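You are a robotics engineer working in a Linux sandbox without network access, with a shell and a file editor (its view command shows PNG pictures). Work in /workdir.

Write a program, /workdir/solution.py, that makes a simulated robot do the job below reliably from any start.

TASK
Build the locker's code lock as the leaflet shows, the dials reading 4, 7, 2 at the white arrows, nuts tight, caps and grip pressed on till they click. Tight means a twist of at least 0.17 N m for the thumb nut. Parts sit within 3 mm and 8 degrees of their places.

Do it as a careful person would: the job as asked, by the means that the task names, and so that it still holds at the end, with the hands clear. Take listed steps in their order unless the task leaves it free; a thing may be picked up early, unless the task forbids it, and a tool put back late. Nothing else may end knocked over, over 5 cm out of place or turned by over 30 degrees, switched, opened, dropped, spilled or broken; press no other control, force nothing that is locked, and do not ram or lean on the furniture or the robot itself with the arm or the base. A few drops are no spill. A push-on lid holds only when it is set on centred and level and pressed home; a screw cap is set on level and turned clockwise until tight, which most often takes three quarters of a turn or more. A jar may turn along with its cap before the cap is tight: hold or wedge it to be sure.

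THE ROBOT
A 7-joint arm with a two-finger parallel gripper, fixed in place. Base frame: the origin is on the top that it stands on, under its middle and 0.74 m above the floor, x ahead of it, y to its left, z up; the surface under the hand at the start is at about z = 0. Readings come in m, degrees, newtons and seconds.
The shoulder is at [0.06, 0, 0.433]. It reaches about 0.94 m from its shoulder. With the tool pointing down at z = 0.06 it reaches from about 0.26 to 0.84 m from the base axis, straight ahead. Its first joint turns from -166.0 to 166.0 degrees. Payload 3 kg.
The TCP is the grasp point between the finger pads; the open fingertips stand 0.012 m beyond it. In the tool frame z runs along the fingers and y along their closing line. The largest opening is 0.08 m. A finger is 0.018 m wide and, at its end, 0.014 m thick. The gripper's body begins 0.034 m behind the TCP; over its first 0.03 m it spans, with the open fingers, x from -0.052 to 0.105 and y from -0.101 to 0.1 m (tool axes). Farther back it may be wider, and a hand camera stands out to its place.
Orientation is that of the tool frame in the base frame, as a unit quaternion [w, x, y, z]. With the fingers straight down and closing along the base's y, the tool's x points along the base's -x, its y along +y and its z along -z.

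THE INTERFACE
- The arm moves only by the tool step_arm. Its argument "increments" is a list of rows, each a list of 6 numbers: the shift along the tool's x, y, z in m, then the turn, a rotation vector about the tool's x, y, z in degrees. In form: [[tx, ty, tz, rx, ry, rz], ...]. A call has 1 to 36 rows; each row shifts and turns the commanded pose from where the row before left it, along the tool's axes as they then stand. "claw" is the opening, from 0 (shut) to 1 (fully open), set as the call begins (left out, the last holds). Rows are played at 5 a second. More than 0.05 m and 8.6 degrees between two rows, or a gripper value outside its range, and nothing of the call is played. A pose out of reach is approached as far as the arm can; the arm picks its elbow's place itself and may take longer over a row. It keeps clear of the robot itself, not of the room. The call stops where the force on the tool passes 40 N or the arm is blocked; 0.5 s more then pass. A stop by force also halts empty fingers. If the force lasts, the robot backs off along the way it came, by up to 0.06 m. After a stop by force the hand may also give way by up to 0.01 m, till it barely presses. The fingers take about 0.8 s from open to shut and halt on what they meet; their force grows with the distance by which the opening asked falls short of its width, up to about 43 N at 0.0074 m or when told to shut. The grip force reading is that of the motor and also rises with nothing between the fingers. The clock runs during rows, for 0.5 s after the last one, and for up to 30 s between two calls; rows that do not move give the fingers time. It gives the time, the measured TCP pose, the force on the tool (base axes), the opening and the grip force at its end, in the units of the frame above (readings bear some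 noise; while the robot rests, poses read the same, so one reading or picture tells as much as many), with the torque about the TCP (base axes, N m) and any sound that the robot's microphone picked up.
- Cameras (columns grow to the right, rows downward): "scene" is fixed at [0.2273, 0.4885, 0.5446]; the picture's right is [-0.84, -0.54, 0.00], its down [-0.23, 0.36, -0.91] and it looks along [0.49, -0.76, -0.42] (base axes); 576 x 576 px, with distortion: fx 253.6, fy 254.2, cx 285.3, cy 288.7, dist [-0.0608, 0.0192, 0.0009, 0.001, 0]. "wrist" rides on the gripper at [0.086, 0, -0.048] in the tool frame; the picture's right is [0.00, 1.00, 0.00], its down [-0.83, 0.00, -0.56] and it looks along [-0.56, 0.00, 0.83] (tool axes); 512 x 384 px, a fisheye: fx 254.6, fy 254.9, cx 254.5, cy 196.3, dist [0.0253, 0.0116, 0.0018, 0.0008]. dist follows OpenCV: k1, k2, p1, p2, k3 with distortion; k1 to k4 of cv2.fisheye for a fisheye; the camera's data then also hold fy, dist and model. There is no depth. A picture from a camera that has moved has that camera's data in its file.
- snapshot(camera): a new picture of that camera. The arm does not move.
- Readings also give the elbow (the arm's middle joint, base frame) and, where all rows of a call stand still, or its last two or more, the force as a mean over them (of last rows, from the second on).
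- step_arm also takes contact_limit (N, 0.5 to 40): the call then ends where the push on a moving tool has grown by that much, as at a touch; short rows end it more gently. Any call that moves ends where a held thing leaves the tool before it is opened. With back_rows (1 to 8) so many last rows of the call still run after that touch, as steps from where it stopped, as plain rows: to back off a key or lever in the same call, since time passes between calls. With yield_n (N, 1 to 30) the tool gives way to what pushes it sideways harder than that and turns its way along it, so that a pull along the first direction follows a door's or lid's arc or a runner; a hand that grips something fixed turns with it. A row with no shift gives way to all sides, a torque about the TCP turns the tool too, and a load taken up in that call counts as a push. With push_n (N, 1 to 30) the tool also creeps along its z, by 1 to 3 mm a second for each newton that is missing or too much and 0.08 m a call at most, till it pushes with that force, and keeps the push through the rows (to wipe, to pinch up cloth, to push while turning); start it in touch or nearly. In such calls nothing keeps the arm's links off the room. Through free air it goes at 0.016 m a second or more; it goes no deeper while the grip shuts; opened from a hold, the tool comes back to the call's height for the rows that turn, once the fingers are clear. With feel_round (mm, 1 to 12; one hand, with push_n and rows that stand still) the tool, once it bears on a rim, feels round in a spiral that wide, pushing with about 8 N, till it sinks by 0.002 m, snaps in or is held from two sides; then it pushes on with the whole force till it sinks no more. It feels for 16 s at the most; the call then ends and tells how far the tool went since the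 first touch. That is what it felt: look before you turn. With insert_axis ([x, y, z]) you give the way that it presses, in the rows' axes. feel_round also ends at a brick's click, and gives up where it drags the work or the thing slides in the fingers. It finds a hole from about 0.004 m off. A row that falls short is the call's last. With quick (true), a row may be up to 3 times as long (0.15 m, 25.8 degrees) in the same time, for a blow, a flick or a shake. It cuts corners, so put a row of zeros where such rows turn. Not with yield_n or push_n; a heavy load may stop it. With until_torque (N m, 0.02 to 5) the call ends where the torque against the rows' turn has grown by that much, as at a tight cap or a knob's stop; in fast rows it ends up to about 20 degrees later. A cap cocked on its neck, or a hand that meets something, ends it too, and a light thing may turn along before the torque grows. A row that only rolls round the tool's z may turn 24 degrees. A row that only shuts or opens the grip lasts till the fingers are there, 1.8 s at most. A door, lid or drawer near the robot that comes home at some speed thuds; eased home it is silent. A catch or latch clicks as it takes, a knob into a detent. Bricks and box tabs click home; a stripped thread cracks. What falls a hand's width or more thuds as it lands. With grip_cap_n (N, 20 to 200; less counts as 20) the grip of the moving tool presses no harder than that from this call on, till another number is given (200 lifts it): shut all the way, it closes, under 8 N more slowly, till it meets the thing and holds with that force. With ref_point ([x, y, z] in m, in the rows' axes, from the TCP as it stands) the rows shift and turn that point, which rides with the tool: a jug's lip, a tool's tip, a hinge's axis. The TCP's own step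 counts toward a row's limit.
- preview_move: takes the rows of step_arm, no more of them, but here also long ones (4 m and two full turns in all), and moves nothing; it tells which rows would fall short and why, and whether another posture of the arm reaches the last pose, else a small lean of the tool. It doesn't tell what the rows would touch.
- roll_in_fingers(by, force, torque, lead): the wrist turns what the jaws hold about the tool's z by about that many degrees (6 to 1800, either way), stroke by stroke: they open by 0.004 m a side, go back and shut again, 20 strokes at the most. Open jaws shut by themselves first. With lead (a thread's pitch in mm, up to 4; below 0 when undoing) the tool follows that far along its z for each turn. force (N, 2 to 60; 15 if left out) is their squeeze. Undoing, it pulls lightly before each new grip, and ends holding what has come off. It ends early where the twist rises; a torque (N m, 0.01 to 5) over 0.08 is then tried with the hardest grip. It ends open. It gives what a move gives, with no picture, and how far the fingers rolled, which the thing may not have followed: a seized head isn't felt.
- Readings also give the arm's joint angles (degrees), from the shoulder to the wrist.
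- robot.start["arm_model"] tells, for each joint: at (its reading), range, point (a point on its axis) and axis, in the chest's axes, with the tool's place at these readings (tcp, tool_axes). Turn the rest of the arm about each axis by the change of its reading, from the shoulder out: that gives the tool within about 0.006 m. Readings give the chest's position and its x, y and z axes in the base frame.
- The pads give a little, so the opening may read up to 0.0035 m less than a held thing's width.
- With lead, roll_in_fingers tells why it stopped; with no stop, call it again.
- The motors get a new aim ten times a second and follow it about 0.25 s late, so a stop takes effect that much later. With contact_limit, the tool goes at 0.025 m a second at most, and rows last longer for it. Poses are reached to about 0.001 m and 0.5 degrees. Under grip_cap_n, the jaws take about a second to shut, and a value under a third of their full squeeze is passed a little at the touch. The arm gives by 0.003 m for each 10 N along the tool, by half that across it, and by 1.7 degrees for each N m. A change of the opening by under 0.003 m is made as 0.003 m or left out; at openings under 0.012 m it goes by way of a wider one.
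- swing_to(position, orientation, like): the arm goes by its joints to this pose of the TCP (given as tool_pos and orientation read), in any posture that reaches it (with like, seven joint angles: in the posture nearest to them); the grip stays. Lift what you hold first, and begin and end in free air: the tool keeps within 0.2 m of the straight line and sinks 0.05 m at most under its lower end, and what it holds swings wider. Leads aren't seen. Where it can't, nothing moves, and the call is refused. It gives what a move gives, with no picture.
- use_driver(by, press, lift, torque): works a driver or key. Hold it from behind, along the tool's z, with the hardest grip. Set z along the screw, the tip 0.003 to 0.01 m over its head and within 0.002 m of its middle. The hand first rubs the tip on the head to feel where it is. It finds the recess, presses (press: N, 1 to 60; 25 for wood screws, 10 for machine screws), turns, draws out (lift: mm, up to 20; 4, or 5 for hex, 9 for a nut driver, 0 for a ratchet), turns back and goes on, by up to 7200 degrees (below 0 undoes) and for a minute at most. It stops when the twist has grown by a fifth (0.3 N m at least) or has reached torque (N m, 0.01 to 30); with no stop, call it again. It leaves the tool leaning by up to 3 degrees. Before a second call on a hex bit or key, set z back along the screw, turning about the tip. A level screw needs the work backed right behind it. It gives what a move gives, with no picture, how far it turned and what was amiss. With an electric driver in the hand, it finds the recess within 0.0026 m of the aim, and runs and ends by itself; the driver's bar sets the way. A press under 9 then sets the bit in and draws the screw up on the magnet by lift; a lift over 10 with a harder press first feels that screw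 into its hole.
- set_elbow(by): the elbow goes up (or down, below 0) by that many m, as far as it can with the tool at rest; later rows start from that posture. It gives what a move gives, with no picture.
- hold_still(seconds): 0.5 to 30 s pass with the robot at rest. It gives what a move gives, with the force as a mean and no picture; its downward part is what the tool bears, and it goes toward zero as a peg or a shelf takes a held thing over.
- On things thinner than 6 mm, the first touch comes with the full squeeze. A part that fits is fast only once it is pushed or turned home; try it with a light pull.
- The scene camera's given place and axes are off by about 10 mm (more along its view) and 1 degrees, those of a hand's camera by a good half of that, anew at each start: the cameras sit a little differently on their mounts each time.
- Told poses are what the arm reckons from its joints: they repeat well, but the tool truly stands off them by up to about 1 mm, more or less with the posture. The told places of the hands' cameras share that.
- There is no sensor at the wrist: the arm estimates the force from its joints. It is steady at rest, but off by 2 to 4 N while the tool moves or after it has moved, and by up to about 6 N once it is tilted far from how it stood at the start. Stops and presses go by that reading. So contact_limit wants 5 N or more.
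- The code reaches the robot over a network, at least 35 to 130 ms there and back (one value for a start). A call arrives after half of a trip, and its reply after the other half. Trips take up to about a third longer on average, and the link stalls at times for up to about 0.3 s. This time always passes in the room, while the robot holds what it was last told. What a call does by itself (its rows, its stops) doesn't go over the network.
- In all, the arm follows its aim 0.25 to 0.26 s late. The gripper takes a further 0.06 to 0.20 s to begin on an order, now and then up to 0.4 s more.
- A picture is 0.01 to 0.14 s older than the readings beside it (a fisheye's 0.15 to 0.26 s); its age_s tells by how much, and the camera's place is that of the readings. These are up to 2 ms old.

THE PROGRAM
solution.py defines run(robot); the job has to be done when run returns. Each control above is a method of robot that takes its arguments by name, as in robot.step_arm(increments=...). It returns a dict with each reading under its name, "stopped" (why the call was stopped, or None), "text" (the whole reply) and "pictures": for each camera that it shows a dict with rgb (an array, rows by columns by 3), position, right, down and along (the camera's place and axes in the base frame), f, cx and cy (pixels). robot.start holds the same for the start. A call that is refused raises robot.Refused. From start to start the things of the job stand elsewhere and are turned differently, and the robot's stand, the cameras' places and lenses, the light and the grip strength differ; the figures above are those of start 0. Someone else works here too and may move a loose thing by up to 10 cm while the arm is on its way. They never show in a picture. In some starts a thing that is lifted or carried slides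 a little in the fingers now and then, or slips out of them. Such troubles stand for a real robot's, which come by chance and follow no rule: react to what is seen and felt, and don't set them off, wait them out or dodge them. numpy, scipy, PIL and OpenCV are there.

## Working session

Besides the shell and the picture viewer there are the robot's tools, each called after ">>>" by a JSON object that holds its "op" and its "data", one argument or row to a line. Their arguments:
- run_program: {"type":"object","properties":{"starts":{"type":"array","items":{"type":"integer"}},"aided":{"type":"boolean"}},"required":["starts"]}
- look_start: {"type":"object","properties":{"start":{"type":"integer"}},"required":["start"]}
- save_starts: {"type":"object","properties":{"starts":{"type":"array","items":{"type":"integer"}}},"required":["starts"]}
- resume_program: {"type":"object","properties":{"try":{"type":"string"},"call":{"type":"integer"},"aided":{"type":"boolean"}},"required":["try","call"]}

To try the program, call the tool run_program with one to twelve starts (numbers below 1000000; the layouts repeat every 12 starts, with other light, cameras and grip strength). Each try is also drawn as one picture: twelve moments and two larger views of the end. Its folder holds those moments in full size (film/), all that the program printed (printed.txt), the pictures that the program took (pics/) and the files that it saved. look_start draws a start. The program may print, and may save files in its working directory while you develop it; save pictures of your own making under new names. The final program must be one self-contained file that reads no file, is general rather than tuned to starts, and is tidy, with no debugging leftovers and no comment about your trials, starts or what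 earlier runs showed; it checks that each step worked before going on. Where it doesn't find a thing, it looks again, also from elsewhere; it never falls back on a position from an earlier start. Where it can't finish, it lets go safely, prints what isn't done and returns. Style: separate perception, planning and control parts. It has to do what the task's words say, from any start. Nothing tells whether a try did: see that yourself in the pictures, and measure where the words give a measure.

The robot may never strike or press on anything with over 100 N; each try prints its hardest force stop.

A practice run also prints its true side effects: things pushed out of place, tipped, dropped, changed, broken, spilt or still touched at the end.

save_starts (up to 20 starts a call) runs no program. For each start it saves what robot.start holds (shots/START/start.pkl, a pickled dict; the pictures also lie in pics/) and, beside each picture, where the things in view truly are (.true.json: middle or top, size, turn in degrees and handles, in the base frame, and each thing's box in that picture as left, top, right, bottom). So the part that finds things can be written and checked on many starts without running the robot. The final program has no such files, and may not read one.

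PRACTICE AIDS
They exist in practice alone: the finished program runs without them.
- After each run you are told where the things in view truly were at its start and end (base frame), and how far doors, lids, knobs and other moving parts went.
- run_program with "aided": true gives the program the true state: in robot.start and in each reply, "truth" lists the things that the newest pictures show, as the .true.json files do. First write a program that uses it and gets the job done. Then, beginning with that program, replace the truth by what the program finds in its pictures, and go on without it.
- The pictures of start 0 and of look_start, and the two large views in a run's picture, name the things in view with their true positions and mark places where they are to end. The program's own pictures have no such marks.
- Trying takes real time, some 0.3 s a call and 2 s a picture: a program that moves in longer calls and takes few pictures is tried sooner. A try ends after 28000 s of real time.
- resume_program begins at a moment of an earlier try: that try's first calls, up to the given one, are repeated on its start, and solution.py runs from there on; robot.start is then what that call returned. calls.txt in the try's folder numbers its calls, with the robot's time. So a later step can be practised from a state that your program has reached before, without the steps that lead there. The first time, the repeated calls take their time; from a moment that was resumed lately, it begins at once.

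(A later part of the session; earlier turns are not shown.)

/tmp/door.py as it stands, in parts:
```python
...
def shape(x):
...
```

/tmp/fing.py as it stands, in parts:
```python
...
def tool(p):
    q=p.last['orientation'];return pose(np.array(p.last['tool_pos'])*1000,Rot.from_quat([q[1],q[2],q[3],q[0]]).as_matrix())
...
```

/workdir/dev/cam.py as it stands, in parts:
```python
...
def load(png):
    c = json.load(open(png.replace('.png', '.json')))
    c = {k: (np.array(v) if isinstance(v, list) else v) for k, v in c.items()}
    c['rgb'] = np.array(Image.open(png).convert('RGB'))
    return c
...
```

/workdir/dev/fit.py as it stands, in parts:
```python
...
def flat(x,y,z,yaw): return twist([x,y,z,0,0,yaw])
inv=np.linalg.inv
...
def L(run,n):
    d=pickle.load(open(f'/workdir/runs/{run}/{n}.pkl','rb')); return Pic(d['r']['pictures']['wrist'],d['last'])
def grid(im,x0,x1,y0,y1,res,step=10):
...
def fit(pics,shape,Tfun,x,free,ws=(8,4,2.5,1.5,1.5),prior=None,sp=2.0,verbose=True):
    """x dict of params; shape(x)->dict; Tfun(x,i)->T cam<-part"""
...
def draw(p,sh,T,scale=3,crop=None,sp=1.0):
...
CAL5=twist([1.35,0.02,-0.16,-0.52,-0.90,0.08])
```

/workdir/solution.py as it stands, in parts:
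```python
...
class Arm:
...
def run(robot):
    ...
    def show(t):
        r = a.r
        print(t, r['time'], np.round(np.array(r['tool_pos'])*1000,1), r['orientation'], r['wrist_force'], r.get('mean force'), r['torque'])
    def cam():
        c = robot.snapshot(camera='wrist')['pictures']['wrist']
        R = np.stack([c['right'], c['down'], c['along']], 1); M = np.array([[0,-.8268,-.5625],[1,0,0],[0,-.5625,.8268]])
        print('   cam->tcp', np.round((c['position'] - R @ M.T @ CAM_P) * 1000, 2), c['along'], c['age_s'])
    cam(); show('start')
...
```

```bash
cd /workdir
mkdir -p src; cat > src/a_geometry.py <<'E'
"""Builds the locker's code lock as its leaflet shows.

Lengths are in mm and angles in degrees; a pose is a 4 x 4 matrix. The door's frame has its
origin under the door's middle, on the work board, x along the row of dials and -y towards
the bolt's tongue. A part's frame has its origin in the middle of its underside.
"""
import itertools

import cv2
import numpy as np
from scipy.spatial.transform import Rotation

CODE = (4, 7, 2)


class Unfinished(Exception):
    """A step could not be done."""


# ============================================================================ geometry

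inverse = np.linalg.inv
length = np.linalg.norm


def shift(x=0.0, y=0.0, z=0.0):
    pose = np.eye(4)
    pose[:3, 3] = x, y, z
    return pose


def turn(x=0.0, y=0.0, z=0.0):
    pose = np.eye(4)
    pose[:3, :3] = cv2.Rodrigues(np.radians([x, y, z]).astype(float))[0]
    return pose


def twist(values):
    """The pose for a shift followed by a rotation vector."""
    return shift(*values[:3]) @ turn(*values[3:])


def untwist(pose):
    return np.r_[pose[:3, 3], Rotation.from_matrix(pose[:3, :3]).as_rotvec(degrees=True)]


def carry(pose, points):
    return np.asarray(points, float) @ pose[:3, :3].T + pose[:3, 3]


def wrap(angle, period=360.0):
    return (angle + period / 2) % period - period / 2


def yaw_of(pose):
    return np.degrees(np.arctan2(pose[1, 0], pose[0, 0]))


def tilt_of(pose):
    return np.degrees(np.arccos(np.clip(pose[2, 2], -1, 1)))


def circle(radius, z=0.0, count=24, start=0.0, end=360.0):
    angles = np.radians(start + (end - start) * (np.arange(count) + 0.5) / count)
    return np.c_[radius * np.cos(angles), radius * np.sin(angles), np.full(count, z)]


def rectangle(x0, x1, y0, y1):
    return [(x0, y0), (x1, y0), (x1, y1), (x0, y1), (x0, y0)]


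class Shape:
    """A rigid thing: the edges that show in pictures, and the solids that hide and hit."""

    def __init__(self, spacing=1.2):
        self.spacing = spacing
        self.points = np.zeros((0, 3))
        self.tangents = np.zeros((0, 3))
        self.faces = np.zeros((0, 2, 3))
        self.sharp = np.zeros(0, bool)
        self.blocks = []
        self.barrels = []

    def _add(self, points, tangents, one_face, other_face, sharp):
        faces = np.stack([np.broadcast_to(face, points.shape) for face in (one_face, other_face)], 1)
        self.points = np.vstack([self.points, points])
        self.tangents = np.vstack([self.tangents, np.broadcast_to(tangents, points.shape)])
        self.faces = np.vstack([self.faces, faces])
        self.sharp = np.r_[self.sharp, [sharp] * len(points)]

    def _between(self, start, end):
        start, end = np.array(start, float), np.array(end, float)
        span = length(end - start)
        count = max(1, round(span / self.spacing))
        margin = min(0.8 / span, 0.3)
        along = margin + (1 - 2 * margin) * (np.arange(count)[:, None] + 0.5) / count
        return start + (end - start) * along, (end - start) / span

    def line(self, corners, face):
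        """Edges in a face whose outward normal is given."""
        for start, end in zip(corners[:-1], corners[1:]):
            self._add(*self._between(start, end), face, face, True)
        return self

    def outline(self, corners, z, bottom=None):
        """The edges of a level face, anticlockwise, and of the walls under it."""
        self.line([(x, y, z) for x, y in corners], (0, 0, 1))
        if bottom is not None:
            for start, end in zip(corners[:-1], corners[1:]):
                points, tangent = self._between((*start, bottom), (*end, bottom))
                self._add(points, tangent, (tangent[1], -tangent[0], 0), (0, 0, -1), False)
        return self

    def ring(self, radius, z, at=(0, 0), slopes=((0, 1), (0, 1)), sharp=True, arc=(0, 360)):
        """A circular edge; slopes are the normals (outward, upward) of its two faces."""
        count = max(12, round(np.radians(arc[1] - arc[0]) * radius / self.spacing))
        outward = circle(1, 0, count, *arc)
        faces = [outward * out + (0, 0, up) for out, up in slopes]
        self._add(outward * radius + (*at, z), np.cross((0, 0, 1), outward), *faces, sharp)
        return self

    def barrel(self, radius, bottom, top, chamfer=0.0, at=(0, 0), arc=(0, 360)):
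        """An upright cylinder with a chamfered top."""
        self.barrels.append((*at, radius, bottom, top - chamfer))
        self.ring(radius, bottom, at, ((1, 0), (0, -1)), False, arc)
        if chamfer:
            self.ring(radius, top - chamfer, at, ((1, 0), (1, 1)), False, arc)
            return self.ring(radius - chamfer, top, at, ((1, 1), (0, 1)), False, arc)
        return self.ring(radius, top, at, ((1, 0), (0, 1)), True, arc)

    def block(self, x0, x1, y0, y1, z0, z1):
        self.blocks.append((np.array([x0, y0, z0], float), np.array([x1, y1, z1], float)))
        return self

    def edges(self, eye):
        """Points and directions of the edges that show from the eye."""
        facing = np.einsum('nfk,nk->nf', self.faces, eye - self.points) > 0
        shown = np.where(self.sharp, facing.any(1), facing[:, 0] != facing[:, 1])
        points, tangents = [self.points[shown]], [self.tangents[shown]]
        for x, y, radius, bottom, top in self.barrels:
            distance = np.hypot(eye[0] - x, eye[1] - y)
            if distance < 2 * radius:
                continue
            for side in (-1, 1):
                angle = np.arctan2(eye[1] - y, eye[0] - x) + side * np.arccos(radius / distance)
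                foot = x + radius * np.cos(angle), y + radius * np.sin(angle)
                line, tangent = self._between((*foot, bottom), (*foot, top))
                points.append(line)
                tangents.append(np.broadcast_to(tangent, line.shape))
        points, tangents = np.vstack(points), np.vstack(tangents)
        seen = ~self.hides(eye, points, -0.3)
        return points[seen], tangents[seen]

    def hides(self, eye, points, grow):
        """Which points lie behind the solids, grown by a margin, as seen from the eye."""
        rays = eye - points
        rays = np.where(np.abs(rays) < 1e-9, 1e-9, rays)
        hidden = np.zeros(len(points), bool)
        for low, high in self.blocks:
            one, other = (low - grow - points) / rays, (high + grow - points) / rays
            enter, leave = np.minimum(one, other).max(1), np.maximum(one, other).min(1)
            hidden |= np.maximum(enter, 0) < np.minimum(leave, 1)
        for x, y, radius, bottom, top in self.barrels:
            offsets = points[:, :2] - (x, y)
            a = (rays[:, :2] ** 2).sum(1)
            b = (offsets * rays[:, :2]).sum(1)
            root = np.sqrt(np.maximum(b * b - a * ((offsets ** 2).sum(1) - (radius + grow) ** 2), 0))
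            one, other = (bottom - grow - points[:, 2]) / rays[:, 2], (top + grow - points[:, 2]) / rays[:, 2]
            enter = np.maximum((-b - root) / a, np.minimum(one, other))
            leave = np.minimum((-b + root) / a, np.maximum(one, other))
            hidden |= np.maximum(enter, 0) < np.minimum(leave, 1)
        return hidden

    def distance(self, points):
        """How far each point lies outside the solids (below zero: inside)."""
        nearest = np.full(len(points), np.inf)
        beyond = [np.maximum(low - points, points - high) for low, high in self.blocks]
        for x, y, radius, bottom, top in self.barrels:
            beyond.append(np.c_[np.hypot(points[:, 0] - x, points[:, 1] - y) - radius,
                                np.maximum(bottom - points[:, 2], points[:, 2] - top)])
        for gaps in beyond:
            nearest = np.minimum(nearest, length(np.maximum(gaps, 0), axis=1) + np.minimum(gaps.max(1), 0))
        return nearest

    def skin(self, spacing):
        """Points spread over the solids' surfaces."""
        def steps(low, high):
            return np.linspace(low, high, 1 + max(1, int(np.ceil((high - low) / spacing))))

        points = []
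        for low, high in self.blocks:
            grid = np.array(list(itertools.product(*map(steps, low, high))))
            points.append(grid[((grid == low) | (grid == high)).any(1)])
        for x, y, radius, bottom, top in self.barrels:
            count = max(8, int(2 * np.pi * radius / spacing))
            points += [circle(radius, z, count) + (x, y, 0) for z in steps(bottom, top)]
        return np.vstack(points)


E
cat > /tmp/round.py <<'E'
import sys; sys.path.insert(0,'dev')
import fit as F
from fit import *
exec(open('src/a_geometry.py').read())
R5,R4='005_start5','004_start5'
out=[]
def conv(S): return {'S':S}
def smp(sh,eye,sp=1):
    S=sh['S']
    if 'eye' in sh: pass
    return S.edges(eye)
F.samples=smp;F.hidden=lambda sh,eye,P:np.zeros(len(P),bool)
def LL(r,n):
    p=L(r,n);p.img=cv2.GaussianBlur(p.rgb.astype(np.float32)/255,(0,0),.7);return p
def run(name,pics,shape,x,pos,show,crop,scale,fixed=()):
    N=len(pics);print('==',name)
    x=dict(x,X=pos[0],Y=pos[1]);V=['_%d_%d'%(i,k) for i in range(N) for k in range(3)];G=[k for k in x if k not in fixed];x.update({k:0 for k in V})
    def Tf(x,i): return inv(pics[i].T@CAL5)@flat(x['X'],x['Y'],12,0)@pose([x['_%d_%d'%(i,k)] for k in range(3)])
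    pr={k:(0,.25) for k in V}
    x=F.fit(pics,shape,Tf,x,['X','Y']+V,ws=(4,3),prior=pr,sp=1,verbose=False)
    x=F.fit(pics,shape,Tf,x,G+V,ws=(3,3,2,2,1.5,1.5,1.5),prior=pr,sp=1)
    out.append(np.hstack([draw(pics[i],shape(x),Tf(x,i),scale,(crop,1600//len(show),320),sp=1.2) for i in show]))
def disc(x):
    S=Shape(.83).barrel(x['r'],0,x['h'],x.get('c',0))
    if 'b' in x:S.ring(x['b'],x['h'])
    return conv(S)
run('nut',[LL(R5,n) for n in('nut','wheel70','bolt180','wheel-20')]+[LL(R4,'bolt'),LL(R4,'nut'),LL(R4,'wheels')],disc,dict(h=12.5,r=11.6,c=.6,b=3),(313.7,720.6),[0,2,4,5],(0,0,7),5)
run('grip',[LL(R5,n) for n in('nut','wheel70','wheel160')]+[LL(R4,'nut'),LL(R4,'wheels')],disc,dict(h=17.5,r=8,c=1.5),(243.3,721),[0,1,3,4],(0,0,9),5)
run('cap',[LL(R5,n) for n in('cap','dial180','dial90')]+[LL(R4,'dial'),LL(R4,'doorR')],disc,dict(h=12.5,r=10.2,c=1.2),(257.4,200.7),[0,1,2,3],(0,0,7),4)
run('dial',[LL(R5,n) for n in('dial0','dial180','dial90','cap')]+[LL(R4,'dial')],disc,dict(h=11,r=20.6),(332.5,190.6),[0,1,3,4],(0,0,7),2.3)
Image.fromarray(np.vstack(out)).save('/tmp/l2.png')
E
python3 /tmp/round.py
```

```text
== nut
med|r| per view [0.32, 0.23, 0.22, 0.19, 0.45, 0.23, 0.14]
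h=12.00 r=12.38 c=1.31 b=3.19 X=313.82 Y=720.68
== grip
med|r| per view [0.24, 0.11, 0.15, 0.24, 0.19]
h=16.14 r=7.82 c=1.31 X=243.26 Y=721.20
== cap
med|r| per view [0.17, 0.1, 0.08, 0.09, 0.15]
h=11.68 r=10.21 c=1.28 X=257.35 Y=200.80
== dial
med|r| per view [0.2, 0.24, 0.27, 0.29, 0.24]
h=10.51 r=21.00 X=332.52 Y=190.58
```

View /tmp/l2.png

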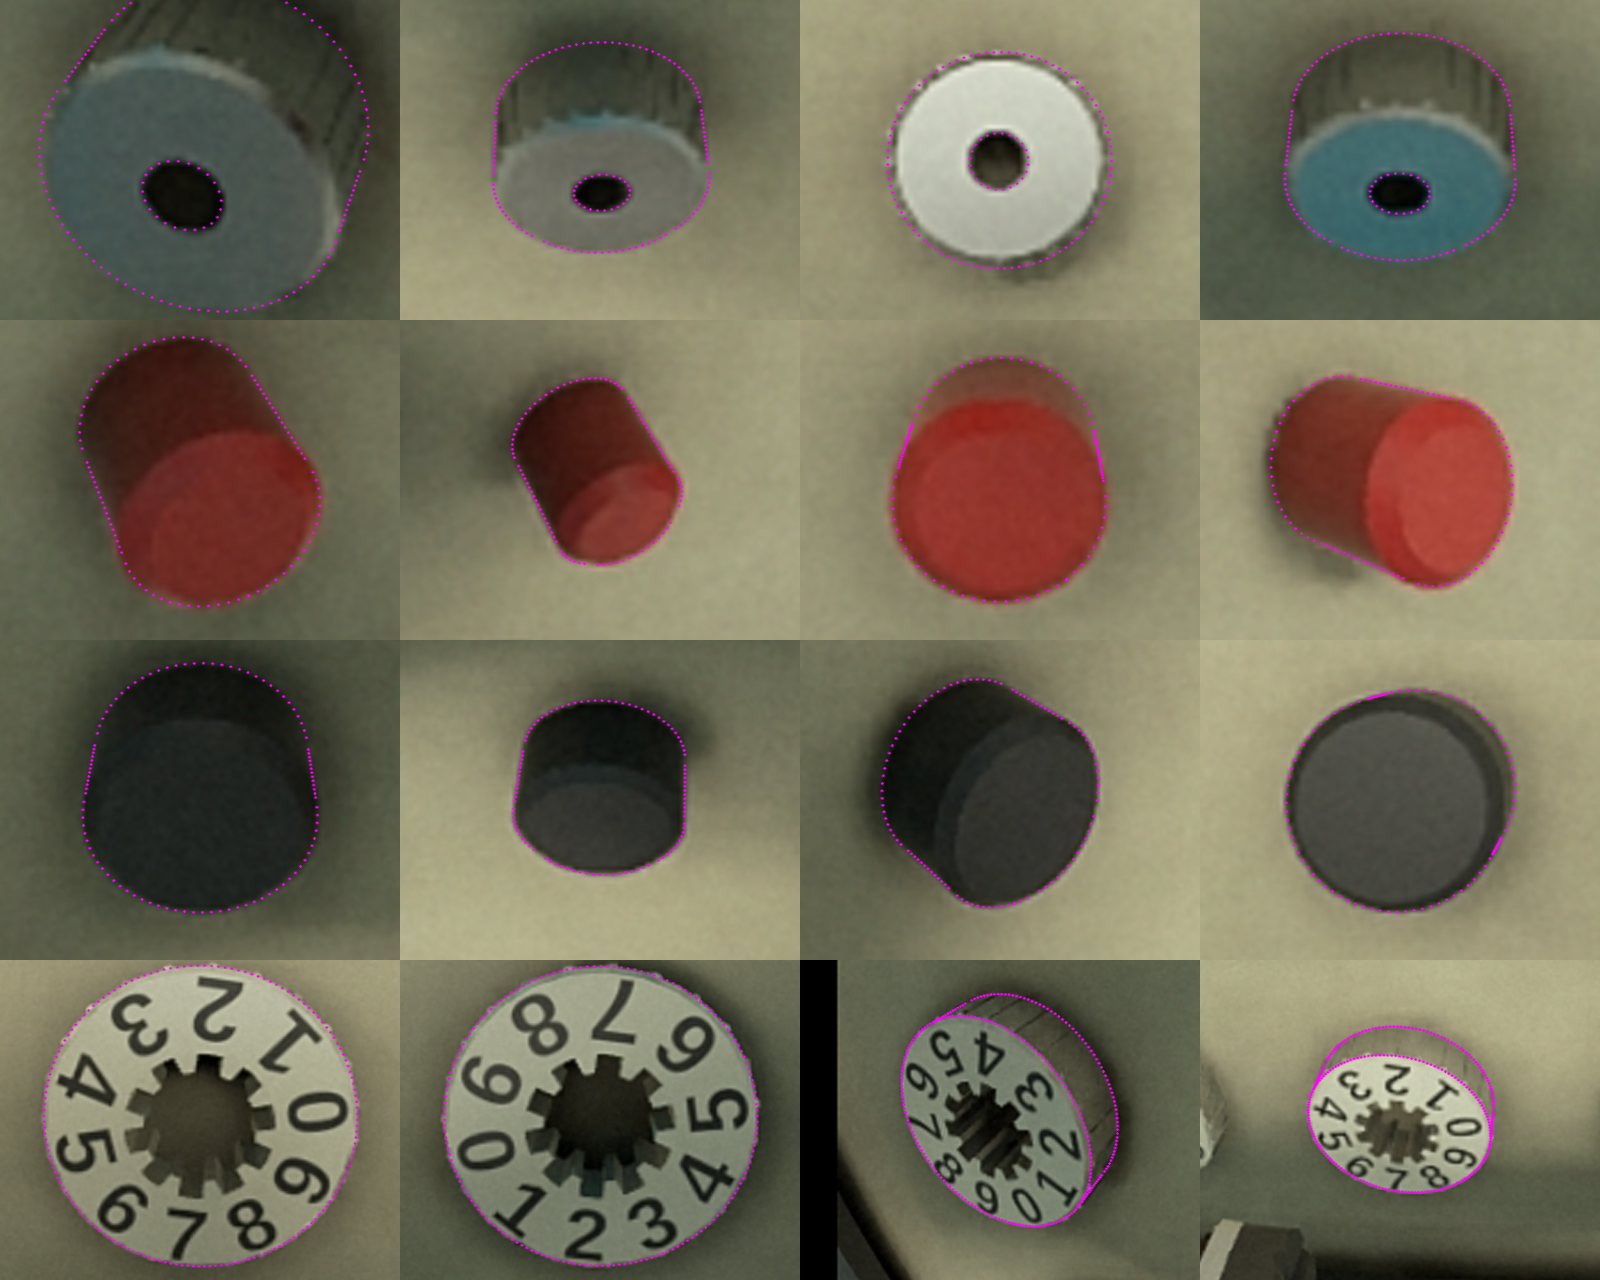

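```bash
cd /workdir
cat > src/b_models.py <<'E'
# ============================================================================ the things

CASE_FLOOR, CASE_TOP, COVER_TOP, PIN_TOP, STUD_TOP = 17.0, 29.5, 37.5, 60.0, 49.0
PINS = [(-50.0, 2.0), (0.0, 2.0), (50.0, 2.0)]
STUDS = [(-96.0, -7.0), (96.0, -7.0)]
POST = (25.0, 8.7)
POST_TOP, POST_SHOULDER = 33.0, 22.5
BOARD = (-420.0, 420.0, -135.0, 195.0)
FINGER_TIP, FINGER_HALF_WIDTH, FULL_OPENING = 12.0, 9.0, 80.0


def door_shape():
    shape = Shape(3.0).block(-129, 129, -74, 74, 0, 13.5)
    shape.outline(rectangle(-129.8, 129.8, -74.7, 74.7), 12.6, bottom=0, sharp=False)
    shape.outline(rectangle(-45, 45, 41, 59), 14.3)
    shape.outline([(-13, -37), (-13, -34), (-84, -34), (-84, 20), (84, 20), (84, -34), (13, -34),
                   (13, -37), (108, -37), (108, 23), (-108, 23), (-108, -37), (-13, -37)], CASE_TOP)
    shape.line([(x, y, CASE_FLOOR) for x, y in rectangle(-84, 84, -34, 20)[1:]], (0, 0, 1))
    shape.block(-108, 108, -37, 23, 13.5, CASE_FLOOR)
    for wall in ((-108, -13, -37, -34), (13, 108, -37, -34), (-108, 108, 20, 23),
                 (-108, -84, -37, 23), (84, 108, -37, 23)):
        shape.block(*wall, CASE_FLOOR, CASE_TOP)
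    for pin in PINS:
        shape.barrel(3, CASE_FLOOR, PIN_TOP, 1, pin)
    for stud in STUDS:
        shape.barrel(3, CASE_TOP, STUD_TOP, 1, stud)
    return shape


def bolt_shape():
    shape = Shape(1.6).block(-66, 66, 3.7, 13.7, 0, 9).block(-12, 12, -24, 3.7, 0, 9)
    shape.outline([(-12, 3.7), (-12, -24), (12, -24), (12, 3.7), (66, 3.7), (66, 13.7), (-66, 13.7),
                   (-66, 3.7), (-12, 3.7)], 9, bottom=0)
    for x, _ in PINS:
        shape.block(x - 3, x + 3, 13.7, 23.6, 0, 7)
        shape.outline([(x + 3, 14.5), (x + 3, 23.6), (x - 3, 23.6), (x - 3, 14.5)], 7)
    return shape.barrel(5, 9, POST_SHOULDER, 0, POST).barrel(3.5, POST_SHOULDER, POST_TOP, 1, POST)


def wheel_shape():
    shape = Shape().barrel(17, 0, 7, arc=(-75, 255)).barrel(7, 7, 33, 0.8).ring(3.25, 33)
    shape.outline([(-4.1, -16.5), (-4.1, -10), (4.1, -10), (4.1, -16.5)], 7)
    return shape.block(-1.2, 1.2, -9.1, 9.1, 7, 31)


def cover_shape():
    shape = Shape(2.2).block(-108, 108, -29, 29, 0, 8)
    shape.outline(rectangle(-108, 108, -29, 29), 8, bottom=0).outline(rectangle(19, 31, -26, -11), 8)
    for x, _ in PINS:
        shape.ring(10, 8, (x, 10))
        shape.outline([(x - 4.8, -23.2), (x + 4.8, -23.2), (x, -11.8), (x - 4.8, -23.2)], 8)
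    for x, _ in STUDS:
        shape.ring(3.4, 8, (x, 1))
    return shape


def dial_shape():
    shape = Shape().barrel(21, 0, 10.5)
    for digit in range(10):
        slot = carry(turn(z=36 * digit), [(-1.6, -7.3, 10.5), (-1.6, -9.9, 10.5), (1.6, -9.9, 10.5), (1.6, -7.3, 10.5)])
        shape.line(slot, (0, 0, 1))
    return shape


def leaflet_shape():
    """The sheet, in a frame on its lower edge whose y runs up the sheet."""
    return Shape(5.0).outline(rectangle(-210, 210, 0, 293), 0).block(-210, 210, 0, 293, -40, 0)


def finger_shape(opening):
    """The fingers in the tool's frame, with the edges of the pads that face the camera."""
    shape = Shape()
    for side in (-1, 1):
        inner, back, outer = (side * (opening / 2 + depth) for depth in (0.0, 9.3, 14.3))
        shape.line([(7, inner, 11.4), (7, outer, 11.4), (7, outer, -5)], (1, 0, 0))
        shape.line([(7, back, 11.4), (7, back, -5)], (1, 0, 0))
        for near, far, top, bottom in ((0, 14, -6.5, 11), (9, 20, -14, -6), (12, 26, -23, -14), (12, 26, -36, -23)):
            shape.block(-7, 6.8, *sorted((side * (opening / 2 + near), side * (opening / 2 + far))), top, bottom)
    return shape


def hand_shape(opening):
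    """The room that the hand takes up, in the tool's frame."""
    shape = Shape()
    for side in (-1, 1):
        for near, far, top, bottom in ((0, 14.5, -6, FINGER_TIP), (5, 20, -14, -6), (8, 27, -36, -14)):
            shape.block(-FINGER_HALF_WIDTH, FINGER_HALF_WIDTH,
                        *sorted((side * (opening / 2 + near), side * (opening / 2 + far))), top, bottom)
    shape.block(-22, 22, -102, 102, -50, -34).block(-33, 33, -102, 102, -110, -50)
    return shape.block(-52, 105, -25, 25, -100, -36).barrel(60, -250, -100)


class Kind:
    """One kind of loose part.

    face is the height of the level face by which it is found, and period the turn after
    which it looks the same (0 for a round part). rests are the heights that it may lie at.
    It is held at grasp_at, with the fingertips at the height tips and the jaws closing across
    width, the hand heading within play of one of the headings.
    """

    def __init__(self, name, shape, count, face, colour, width, tips=1.0, period=0, rests=(0.0,),
                 grasp_at=((0.0, 0.0),), headings=(0,), play=180):
        self.name, self.shape, self.count, self.face, self.colour = name, shape, count, face, colour
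        self.width, self.tips, self.period, self.rests = width, tips, period, rests
        self.grasp_at, self.headings, self.play = grasp_at, headings, play
        self.skin = shape.skin(4.0)
        self.height = self.skin[:, 2].max()
        self.radius = length(self.skin[:, :2], axis=1).max()


DOOR = door_shape()
LEAFLET = leaflet_shape()
LEAFLET_LEAN = 65.0
COVER = Kind('cover', cover_shape(), 1, 8, 'dark', 58, 0.7, 360, (8.0, 0.0),
             ((0, 0), (-22, 0), (22, 0)), (0, 180), 0)
BOLT = Kind('bolt', bolt_shape(), 1, 9, 'grey', 24, 0.7, 360, (6.0, 0.0), ((0, -13),), (90, 270), 0)
DIAL = Kind('dial', dial_shape(), 3, 10.5, 'white', 42, 1.5, 360)
WHEEL = Kind('wheel', wheel_shape(), 3, 7, 'brass', 14, 16, 360, headings=(90, 270), play=20)
NUT = Kind('thumb nut', Shape().barrel(12.2, 0, 12, 1.1).ring(3.15, 12), 2, 12, 'grey', 24, 1.5)
CAP = Kind('cap', Shape().barrel(10.15, 0, 11.8, 1.3), 3, 11, 'dark', 20, 2.0)
GRIP = Kind('grip', Shape().barrel(7.9, 0, 16.1, 1.3), 1, 15, 'red', 16, 4.0)
KINDS = (COVER, BOLT, DIAL, WHEEL, NUT, CAP, GRIP)


class Part:
    """A part and its pose in the base frame."""

    def __init__(self, kind, pose, quality=1.0):
        self.kind, self.pose, self.quality = kind, pose, quality

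    @property
    def place(self):
        return self.pose[:3, 3]


E
python3 - <<'E'
s=open('/workdir/src/a_geometry.py').read()
old=s[s.index("    def outline(self"):s.index("    def ring(self")]
new='''    def outline(self, corners, z, bottom=None, sharp=True):
        """The edges of a level face, anticlockwise, and the foot of the walls under it."""
        for start, end in zip(corners[:-1], corners[1:]):
            points, tangent = self._between((*start, z), (*end, z))
            wall = (tangent[1], -tangent[0], 0)
            self._add(points, tangent, wall, (0, 0, 1), sharp)
            if bottom is not None:
                self._add(points + (0, 0, bottom - z), tangent, wall, (0, 0, -1), False)
        return self

'''
open('/workdir/src/a_geometry.py','w').write(s.replace(old,new))
E
cat > src/c_perception.py <<'E'
# ============================================================================ perception

class Picture:
    """A picture, its lens, and the pose of its camera in the base frame."""

    def __init__(self, data, opening=None):
        self.data = data
        self.opening = opening
        self.told = shift(*(1000 * np.array(data['position'])))
        self.told[:3, :3] = Rotation.from_matrix(np.c_[data['right'], data['down'], data['along']]).as_matrix()
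        self.pose = self.told
        self.tool = None
        self.image = cv2.GaussianBlur(np.float32(data['rgb']), (0, 0), 0.7)
        steps = length(self.image[:, 1:] - self.image[:, :-1], axis=2)
        self.grain = max(float(np.median(steps)), 1.0)

    def project(self, points):
        """Pixels of points that are given in the camera's frame."""
        data, k = self.data, self.data['dist']
        x, y, z = np.moveaxis(points, -1, 0)
        if data['model'] == 'fisheye':
            across = np.maximum(np.hypot(x, y), 1e-9)
            angle = np.arctan2(across, z)
            scale = angle * np.polyval([*k[::-1], 1], angle ** 2) / across
            u, v = x * scale, y * scale
        else:
            x, y = x / np.maximum(z, 1e-3), y / np.maximum(z, 1e-3)
            r2 = np.minimum(x * x + y * y, 9)
            scale = np.polyval([k[4], k[1], k[0], 1], r2)
            u = x * scale + 2 * k[2] * x * y + k[3] * (r2 + 2 * x * x)
            v = y * scale + 2 * k[3] * x * y + k[2] * (r2 + 2 * y * y)
        return np.stack([data['f'] * u + data['cx'], data['fy'] * v + data['cy']], -1)

    def pixels(self, points):
        """Pixels of points that are given in the base frame."""
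        return self.project(carry(inverse(self.pose), points))

    def covers(self, pixels):
        rows, columns = self.image.shape[:2]
        u, v = np.moveaxis(pixels, -1, 0)
        inside = (u > 3) & (u < columns - 4) & (v > 3) & (v < rows - 4)
        if self.data['model'] == 'fisheye':
            inside &= (np.hypot(u - columns / 2, v - rows / 2) < 0.54 * columns) & (v < 0.93 * rows)
        return inside

    def sample(self, pixels):
        pixels = np.clip(pixels, -9, 9999).astype(np.float32)
        return cv2.remap(self.image, pixels[..., 0], pixels[..., 1], cv2.INTER_CUBIC, borderMode=cv2.BORDER_REPLICATE)

    def shows(self, points):
        """Which points of the base frame lie in the picture, clear of the fingers."""
        shown = self.covers(self.pixels(points))
        if self.tool is not None:
            in_tool = inverse(self.tool)
            shown &= ~finger_shape(self.opening).hides(carry(in_tool, self.eye), carry(in_tool, points), 1.5)
        return shown

    def colours(self, points):
        """The colours at those points of the base frame that show."""
        points = points[self.shows(points)]
        return self.sample(self.pixels(points)[None])[0] if len(points) else np.zeros((0, 3))

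    def plan(self, frame, box, step):
        """The picture laid onto a box in the frame's x, y plane, and where that is valid."""
        x, y = np.meshgrid(np.arange(box[0], box[1], step), np.arange(box[2], box[3], step))
        points = carry(frame, np.stack([x, y, np.zeros_like(x)], -1))
        return self.sample(self.pixels(points)), self.shows(points.reshape(-1, 3)).reshape(x.shape)

    def edge_near(self, pixels, normals, window):
        """How far along its normal the likeliest edge lies from each pixel, and how clear it is."""
        offsets = np.arange(-window - 0.75, window + 0.76, 0.25)
        probes = pixels[:, None] + offsets[None, :, None] * normals[:, None]
        sideways = np.c_[-normals[:, 1], normals[:, 0]][:, None]
        profile = sum(self.sample(probes + side * sideways) for side in (-1, 0, 1)) / 3
        slope = length(profile[:, 4:] - profile[:, :-4], axis=2)
        offsets = offsets[3:-3]
        before, middle, after = slope[:, :-2], slope[:, 1:-1], slope[:, 2:]
        merit = np.where((middle >= before) & (middle > after), np.sqrt(middle), 0) * np.exp(-(offsets / window) ** 2)
        best = np.arange(len(pixels)), merit.argmax(1)
        bend = np.minimum(before[best] - 2 * middle[best] + after[best], -1e-6)
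        offset = offsets[best[1]] + 0.25 * np.clip(0.5 * (before[best] - after[best]) / bend, -1, 1)
        clarity = np.clip((middle[best] / self.grain - 1.2) / 3, 0, 1)
        return offset, np.where(merit[best] > 0, clarity, 0)

    @property
    def eye(self):
        return self.pose[:3, 3]


class Sighting:
    """A shape in a picture; placing gives its pose in the camera's frame for the unknowns."""

    def __init__(self, picture, shape, placing, screens=()):
        self.picture, self.shape, self.placing = picture, shape, placing
        self.screens = [(other, inverse(pose) @ picture.pose) for other, pose in screens]

    def match(self, unknowns, window):
        """Pairs the shape's visible edge points with the edges in the picture."""
        pose = self.placing(unknowns)
        points, tangents = self.shape.edges(inverse(pose)[:3, 3])
        in_camera = carry(pose, points)
        pixels = self.picture.project(in_camera)
        along = self.picture.project(carry(pose, points + 0.1 * tangents)) - pixels
        seen = self.picture.covers(pixels) & (length(along, axis=1) > 0.01)
        for other, camera in self.screens:
            seen &= ~other.hides(camera[:3, 3], carry(camera, in_camera), 0.6)
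        self.points = points[seen]
        self.normals = np.c_[-along[seen, 1], along[seen, 0]] / length(along[seen], axis=1)[:, None]
        offsets, self.clarity = np.zeros((2, 0))
        if seen.any():
            offsets, self.clarity = self.picture.edge_near(pixels[seen], self.normals, window)
        self.found = pixels[seen] + offsets[:, None] * self.normals

    def misses(self, unknowns):
        pixels = self.picture.project(carry(self.placing(unknowns), self.points))
        return ((pixels - self.found) * self.normals).sum(1)

    def quality(self, unknowns):
        """The share of the visible edges that the picture bears out."""
        self.match(unknowns, 2.0)
        return float((self.clarity * np.exp(-self.misses(unknowns) ** 2 / 1.2)).sum() / max(len(self.points), 25))


def align(sightings, spreads, windows):
    """The unknowns, expected near zero within their spreads, that lay the shapes on their edges."""
    spreads = np.array(spreads, float)
    unknowns = np.zeros(len(spreads))
    for window in windows:
        for sighting in sightings:
            sighting.match(unknowns, window)

        def misses(values):
            return np.concatenate([sighting.misses(values) for sighting in sightings])

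        now = misses(unknowns)
        slopes = np.stack([(misses(unknowns + nudge) - now) * 1e3 for nudge in np.eye(len(spreads)) * 1e-3], 1)
        trust = np.concatenate([sighting.clarity for sighting in sightings])
        step = np.zeros(len(spreads))
        for _ in range(8):
            weights = trust / (1 + ((now + slopes @ step) / max(0.45, window / 4)) ** 2)
            step = np.linalg.solve(slopes.T @ (slopes * weights[:, None]) + np.diag(spreads ** -2),
                                   -slopes.T @ (weights * now) - unknowns / spreads ** 2)
        unknowns = unknowns + step
    return unknowns


def finger_screen(picture):
    return [(finger_shape(picture.opening), picture.tool)]


def refine(picture, shape, pose, spreads, windows=(4, 3, 2, 1.5, 1.5), screens=(), pivot=None):
    """Fits a shape's pose to a wrist picture; spreads go with the axes of the pivot's frame."""
    pivot = pose if pivot is None else pivot
    seen_pivot, in_pivot = inverse(picture.pose) @ pivot, inverse(pivot) @ pose
    sighting = Sighting(picture, shape, lambda values: seen_pivot @ twist(values) @ in_pivot,
                        finger_screen(picture) + list(screens))
    unknowns = align([sighting], spreads, windows)
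    return pivot @ twist(unknowns) @ in_pivot, sighting.quality(unknowns)


def edge_quality(picture, shape, pose, screens=()):
    seen = inverse(picture.pose) @ pose
    return Sighting(picture, shape, lambda _: seen, finger_screen(picture) + list(screens)).quality(None)


def correlate(image, kernel):
    return cv2.filter2D(image, -1, np.float32(kernel), borderType=cv2.BORDER_CONSTANT)


def peaks(scores, count, spacing, least):
    """Rows and columns of the highest scores that stand apart."""
    scores = scores.copy()
    for _ in range(count):
        row, column = np.unravel_index(scores.argmax(), scores.shape)
        if scores[row, column] < least:
            return
        yield row, column
        cv2.circle(scores, (int(column), int(row)), int(spacing), -1.0, -1)


def search_outline(picture, points, tangents, frame, box, step, yaws, count, least):
    """Poses in the frame's plane at which a flat outline matches the picture's edges."""
    reach = int(length(points[:, :2], axis=1).max() / step) + 2
    image, valid = picture.plan(frame, np.array(box) + reach * step * np.array([-1, 1, -1, 1]), step)
    image = cv2.GaussianBlur(image, (0, 0), 0.7)
    dx, dy = (cv2.Sobel(image, -1, *order, scale=1 / 8) for order in ((1, 0), (0, 1)))
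    norm = valid / ((dx * dx + dy * dy).sum(2) + (2.0 * picture.grain) ** 2)
    fields = np.float32((dx * dx - dy * dy).sum(2) * norm), np.float32(2 * (dx * dy).sum(2) * norm)
    scores = []
    for yaw in yaws:
        cells = tuple(np.rint(carry(turn(z=yaw), points)[:, 1::-1] / step).astype(int).T + reach)
        doubled = 2 * (np.arctan2(tangents[:, 1], tangents[:, 0]) + np.radians(yaw + 90))
        score = 0
        for field, weights in zip(fields, (np.cos(doubled), np.sin(doubled))):
            kernel = np.zeros((2 * reach + 1,) * 2)
            np.add.at(kernel, cells, weights / len(points))
            score = score + correlate(field, kernel)[reach:-reach, reach:-reach]
        scores.append(score)
    scores = np.array(scores)
    return [frame @ shift(box[0] + column * step, box[2] + row * step) @ turn(z=yaws[scores[:, row, column].argmax()])
            for row, column in peaks(scores.max(0), count, 12 / step, least)]


def spot_door(picture, box):
    """The likeliest pose of the door in a box of the base frame, by its teal plate, with a score."""
    step, reach = 4.0, 44
    image, valid = picture.plan(shift(z=28), box, step)
    red, green, blue = np.moveaxis(image, -1, 0)
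    teal = np.float32(np.clip(((green + blue) / 2 - red) / (image.mean(2) + 10) * 4 - 0.4, 0, 1) * valid)
    x, y = np.meshgrid(*[np.arange(-reach, reach + 1) * step] * 2)
    best = (-1.0, None)
    for yaw in range(0, 360, 5):
        u, v, _ = np.moveaxis(carry(turn(z=-yaw), np.stack([x, y, 0 * x], -1)), -1, 0)
        plate, around = (abs(u) < 130) & (abs(v) < 75), (abs(u) < 150) & (abs(v) < 95)
        grey = ((abs(u) < 108) & (abs(v + 7) < 30)) | ((abs(u) < 45) & (abs(v - 50) < 9))
        areas = plate & ~grey, grey, around & ~plate
        scores = correlate(teal, sum(weight * area / area.sum() for weight, area in zip((1, -0.4, -0.8), areas)))
        row, column = np.unravel_index(scores.argmax(), scores.shape)
        if scores[row, column] > best[0]:
            best = scores[row, column], shift(box[0] + column * step, box[2] + row * step, 12) @ turn(z=yaw)
    return best[1], float(best[0])


def calibrate(pictures, door, mount):
    """The door's pose and the camera's pose in the tool's frame, from views of door and fingers."""
    def door_at(values):
        return door @ twist([*values[6:9], 0, 0, values[9]])

    def placing(tool):
        return lambda values: inverse(tool @ mount @ twist(values[:6])) @ door_at(values)

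    sightings = [Sighting(picture, DOOR, placing(picture.tool), finger_screen(picture)) for picture in pictures]
    fingers = [Sighting(picture, finger_shape(picture.opening), lambda values: inverse(mount @ twist(values[:6])))
               for picture in pictures]
    unknowns = align(sightings + fingers, [5, 5, 5, 1, 1, 1, 10, 10, 5, 3], (12, 9, 6, 4, 3, 2, 1.5, 1.5))
    return door_at(unknowns), mount @ twist(unknowns[:6]), min(sighting.quality(unknowns) for sighting in sightings)


def dial_face(step):
    """A drawing of the dial's digits, ink as one, as seen from above with y along the rows."""
    size = int(44 / step)
    face = np.zeros((size, size), np.float32)
    for digit in range(10):
        glyph = np.zeros((90, 80), np.uint8)
        cv2.putText(glyph, str(digit), (10, 75), cv2.FONT_HERSHEY_SIMPLEX, 2.6, 255, 9)
        left, top, width, height = cv2.boundingRect(glyph)
        scale = 7.7 / height
        to_dial = turn(z=36 * digit) @ shift(y=-15.6) @ np.diag([scale * 0.92, -scale, 1, 1])
        to_face = shift(22 / step, 22 / step) @ np.diag([1 / step, 1 / step, 1, 1]) @ to_dial
        warp = (to_face @ shift(-left - width / 2, -top - height / 2))[:2, [0, 1, 3]]
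        face += cv2.warpAffine(cv2.GaussianBlur(np.float32(glyph) / 255, (0, 0), 4), warp, (size, size))
    return face


def read_dial(picture, pose, screens=()):
    """The dial's pose turned to match its digits, and by how much that beats any other reading."""
    step, radii = 0.25, np.arange(11.5, 20, 0.5)
    points = np.stack([circle(radius, DIAL.face, 360) for radius in radii])
    cells = np.float32((points[..., :2] + 22) / step)
    model = cv2.remap(dial_face(step), cells[..., 0], cells[..., 1], cv2.INTER_LINEAR)
    points = carry(pose, points.reshape(-1, 3))
    shown = picture.shows(points)
    for shape, at in screens:
        shown &= ~shape.hides(carry(inverse(at), picture.eye), carry(inverse(at), points), 0.5)
    shown = shown.reshape(model.shape)
    light = picture.sample(picture.pixels(points).reshape(*model.shape, 2)).mean(2)
    nearby = cv2.blur(np.tile(light * shown, 3), (45, 99)) / (cv2.blur(np.tile(1.0 * shown, 3), (45, 99)) + 1e-6)
    ink = (1 - light / np.maximum(nearby[:, 360:720], 1)) * shown
    ink -= (ink.sum(1) / np.maximum(shown.sum(1), 1))[:, None] * shown
    model -= model.mean(1, keepdims=True)
    scores = np.fft.irfft(np.fft.rfft(ink) * np.conj(np.fft.rfft(model))).sum(0)
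    scores /= length(ink) * length(model) * np.sqrt(shown.mean()) + 1e-6
    best = int(scores.argmax())
    return pose @ turn(z=best), scores[best] - scores[abs(wrap(np.arange(360) - best)) > 18].max()


def find_notch(picture, pose, screens=()):
    """The wheel's pose turned to match its notch, and by how much that beats any other turn."""
    notch = Shape(0.8).outline([(-4.1, -16.5), (-4.1, -10), (4.1, -10), (4.1, -16.5)], 7).barrel(7, 7, 33)
    notch.points, notch.tangents, notch.faces, notch.sharp = (
        values[notch.sharp & (notch.points[:, 2] < 8)] for values in (notch.points, notch.tangents, notch.faces, notch.sharp))
    yaws = np.arange(0, 360, 3)
    scores = np.array([edge_quality(picture, notch, pose @ turn(z=yaw), screens) for yaw in yaws])
    best = yaws[scores.argmax()]
    return pose @ turn(z=best), scores.max() - scores[abs(wrap(yaws - best)) > 40].max()


E
cat > build.sh <<'E'
#!/bin/bash
# build.sh [extra dev file]
cd /workdir; cat src/[a-z]_*.py $@ > solution.py
E
chmod +x build.sh
cat > dev/off.py <<'E'
import glob,pickle,sys,time,json
from PIL import Image
for f in sorted(glob.glob('/workdir/src/[a-z]_*.py')): exec(compile(open(f).read(),f,'exec'))
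M0=shift(86,0,-47.15);M0[:3,:3]=Rotation.from_matrix([[0,-.8268,-.5625],[1,0,0],[0,-.5625,.8268]]).as_matrix()
def wp(data,opening=80,mount=None):
    p=Picture(data,opening);p.tool=p.told@inverse(M0);p.pose=p.tool@(M0 if mount is None else mount);return p
def L(run,n,mount=None):
    d=pickle.load(open(f'/workdir/runs/{run}/{n}.pkl','rb'));return wp(d['r']['pictures']['wrist'],d['last']['opening']*1000,mount)
def draw(p,items,scale=3,at=None,size=(400,300)):
    if at is not None:
        c=p.pixels(np.array(at,float));M=np.array([[scale,0,size[0]/2-c[0]*scale],[0,scale,size[1]/2-c[1]*scale]])
    else: M=np.array([[scale,0,0],[0,scale,0.]]);size=tuple(int(v*scale) for v in p.image.shape[1::-1])
    im=cv2.warpAffine(p.data['rgb'],M,tuple(size),flags=cv2.INTER_CUBIC)
    for sh,T in items:
        P,_=sh.edges(carry(inverse(T),p.eye));uv=p.pixels(carry(T,P))
        for u in uv@M[:,:2].T+M[:,2]:
            if np.all(np.abs(u)<1e4):cv2.circle(im,(int(u[0]*16),int(u[1]*16)),11,(255,0,255),-1,cv2.LINE_AA,4)
    return im
def sheet(ims,cols,name='/tmp/l1.png'):
    ims=list(ims);ims+=[ims[0]*0]*(-len(ims)%cols)
    Image.fromarray(np.vstack([np.hstack(ims[i:i+cols]) for i in range(0,len(ims),cols)])).save(name)
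np.set_printoptions(precision=2,suppress=True,linewidth=160)
E
cat > /tmp/t.py <<'E'
exec(open('/workdir/dev/off.py').read())
for s in range(12):
    d=pickle.load(open(f'shots/{s}/start.pkl','rb'));t=json.load(open(f'shots/{s}/pics/000_scene.true.json'))['things'][0]
    t0=time.time();T,sc=spot_door(Picture(d['pictures']['scene']),(-500,900,-900,900))
    T2,sc2=spot_door(wp(d['pictures']['wrist']),(-500,900,-900,900))
    q=d['orientation'];tool=shift(*np.array(d['tool_pos'])*1000);tool[:3,:3]=Rotation.from_quat([*q[1:],q[0]]).as_matrix()
    print(s,T[:2,3]-np.array(t['centre'][:2])*1000,round(wrap(yaw_of(T)-t['yaw'])),round(sc,2),'|',T2[:2,3]-np.array(t['centre'][:2])*1000,round(wrap(yaw_of(T2)-t['yaw'])),round(sc2,2),round(time.time()-t0,1),(inverse(tool)@Picture(d['pictures']['wrist']).told)[:3,3],Picture(d['pictures']['wrist']).grain)
pics=[L('005_start5','door%d'%k) for k in range(12)]
for sel in(range(12),[0,3,4,7,9],[0,4,7],[0,2,3,9]):
    t0=time.time();D,M,q=calibrate([pics[i] for i in sel],shift(275,448,12)@turn(z=-89),M0);print(untwist(D),untwist(inverse(M0)@M),q,time.time()-t0)
D,M,q=calibrate(pics,shift(275,448,12)@turn(z=-89),M0)
for n in 'dial0 dial90 dial180 cap'.split():
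    p=L('005_start5',n,M)
    for y,w in((260.6,-70),(190.6,-170),(120.6,40)):
        T,m=read_dial(p,shift(332.5,y,12));T2,q=refine(p,DIAL.shape,T,[2,2,.3,.1,.1,3]);print(n,'%.1f %.2f  %.1f %.2f'%(wrap(yaw_of(T)-w),m,wrap(yaw_of(T2)-w),q),T2[:3,3])
for n in 'wheel250 wheel160 wheel70 wheel-20 wheeltop'.split():
    p=L('005_start5',n,M)
    for x,w in((233.3,-40),(303.3,-125),(373.3,10)):
        t0=time.time();T,m=find_notch(p,shift(x,640.5,12));T2,q=refine(p,WHEEL.shape,T,[2,2,.3,.1,.1,3]);print(n,'%.1f %.2f  %.1f %.2f'%(wrap(yaw_of(T)-w),m,wrap(yaw_of(T2)-w),q),T2[:3,3],round(time.time()-t0,2))
E
python3 /tmp/t.py
```

```text
0 [ -1. -17.] -179 0.68 | [-1. -5.] 1 0.68 1.2 [ 85.2  -0.1 -47.2] 1.966308355331421
1 [-13.   5.] -1 0.74 | [ 3. -3.] -1 0.52 1.2 [ 85.7  -0.8 -47.2] 1.3071763515472412
2 [-2.  5.] -180 0.7 | [-10.   1.] 0 0.65 1.1 [ 85.     0.16 -47.4 ] 1.8013288974761963
3 [ 7. 17.] -179 0.69 | [-5. -7.] 1 0.7 1.1 [ 86.2    0.43 -47.  ] 2.4729301929473877
4 [15.  3.] 1 0.76 | [-9. -5.] 1 0.78 1.2 [ 85.4    0.24 -47.  ] 1.8022449016571045
5 [ 19. -15.] 0 0.77 | [-5.  1.] 0 0.77 1.1 [ 86.29   0.   -47.13] 1.520711898803711
6 [ 3. 21.] 178 0.6 | [-13.  -3.] -2 0.64 1.1 [ 86.2   0.6 -47.2] 1.738865613937378
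7 [ -4. -31.] -177 0.73 | [-4.  5.] -2 0.69 1.1 [ 85.6  -0.3 -47.1] 2.220418691635132
8 [-3. -2.] 2 0.58 | [ 1. -2.] 2 0.53 1.1 [ 85.5   0.6 -47. ] 2.3871617317199707
9 [ 9. 17.] 0 0.8 | [-3.  9.] -180 0.56 1.1 [ 85.9    0.37 -47.1 ] 1.2955386638641357
10 [ 9. 12.] 179 0.75 | [ -3. -12.] -1 0.77 1.1 [ 85.39  -0.12 -47.06] 1.5360535383224487
11 [ 8. 12.] 0 0.47 | [-4.  4.] -180 0.75 1.1 [ 85.9   -0.57 -47.  ] 1.2708330154418945
[272.89 450.42  11.65  -0.    -0.   -90.01] [ 1.26 -0.13 -0.2  -0.53 -0.82 -0.01] 0.8159459592563253 1.1370887756347656
[273.   450.46  11.66   0.     0.   -89.88] [ 1.04 -0.05 -0.21 -0.53 -0.76 -0.12] 0.8562367546908777 0.47014331817626953
[272.84 450.34  11.63  -0.    -0.   -90.  ] [ 1.23 -0.31 -0.34 -0.59 -0.82 -0.02] 0.8790225806902755 0.2801213264465332
[273.36 450.39  10.41  -0.    -0.   -90.53] [ 1.21  0.06  1.01 -0.38 -0.9   0.5 ] 0.8558639577637208 0.3743703365325928
dial0 -2.0 0.01  -2.8 0.70 [332.47 260.83  12.18]
dial0 0.0 0.18  -0.1 0.83 [332.56 190.54  12.15]
dial0 179.0 0.01  179.6 0.68 [332.5  120.32  12.22]
dial90 107.0 0.01  106.6 0.63 [332.18 261.16  12.18]
dial90 0.0 0.22  -0.1 0.79 [332.44 190.83  12.01]
dial90 -40.0 0.00  -40.0 0.00 [332.5 120.6  12. ]
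dial180 0.0 0.06  0.7 0.70 [332.36 260.51  12.01]
dial180 0.0 0.17  -0.2 0.84 [332.32 190.25  12.14]
dial180 -36.0 0.01  -36.8 0.72 [332.36 120.    12.32]
cap -137.0 0.03  -136.2 0.76 [332.3  260.89  12.  ]
cap -71.0 0.00  -71.9 0.74 [332.59 190.76  12.09]
cap -1.0 0.10  -1.0 0.89 [332.47 120.52  11.97]
wheel250 -11.0 0.06  -11.3 0.82 [232.92 640.35  11.28] 0.15
wheel250 2.0 0.00  1.1 0.73 [303.01 640.41  11.69] 0.16
wheel250 -1.0 0.03  1.1 0.85 [373.07 640.35  11.39] 0.16
wheel160 -2.0 0.06  -2.7 0.85 [233.06 640.58  11.61] 0.17
wheel160 35.0 0.01  35.1 0.78 [303.24 640.53  11.68] 0.18
wheel160 -142.0 0.00  -142.5 0.73 [373.08 640.47  11.99] 0.12
wheel70 -101.0 0.02  -101.7 0.83 [233.06 640.53  11.61] 0.16
wheel70 -55.0 0.00  -54.8 0.79 [303.18 640.49  11.71] 0.14
wheel70 2.0 0.03  3.3 0.77 [373.18 640.46  11.67] 0.14
wheel-20 103.0 0.01  103.2 0.62 [232.7  640.88  12.  ] 0.1
wheel-20 170.0 0.01  169.8 0.80 [303.33 640.39  11.56] 0.15
wheel-20 2.0 0.07  3.5 0.80 [373.21 640.27  11.67] 0.14
wheeltop 40.0 0.00  40.0 0.00 [233.3 640.5  12. ] 0.09
wheeltop -1.0 0.11  -0.1 0.94 [303.28 640.61  12.09] 0.1
wheeltop 2.0 0.01  2.9 0.78 [373.46 640.53  11.63] 0.14
```

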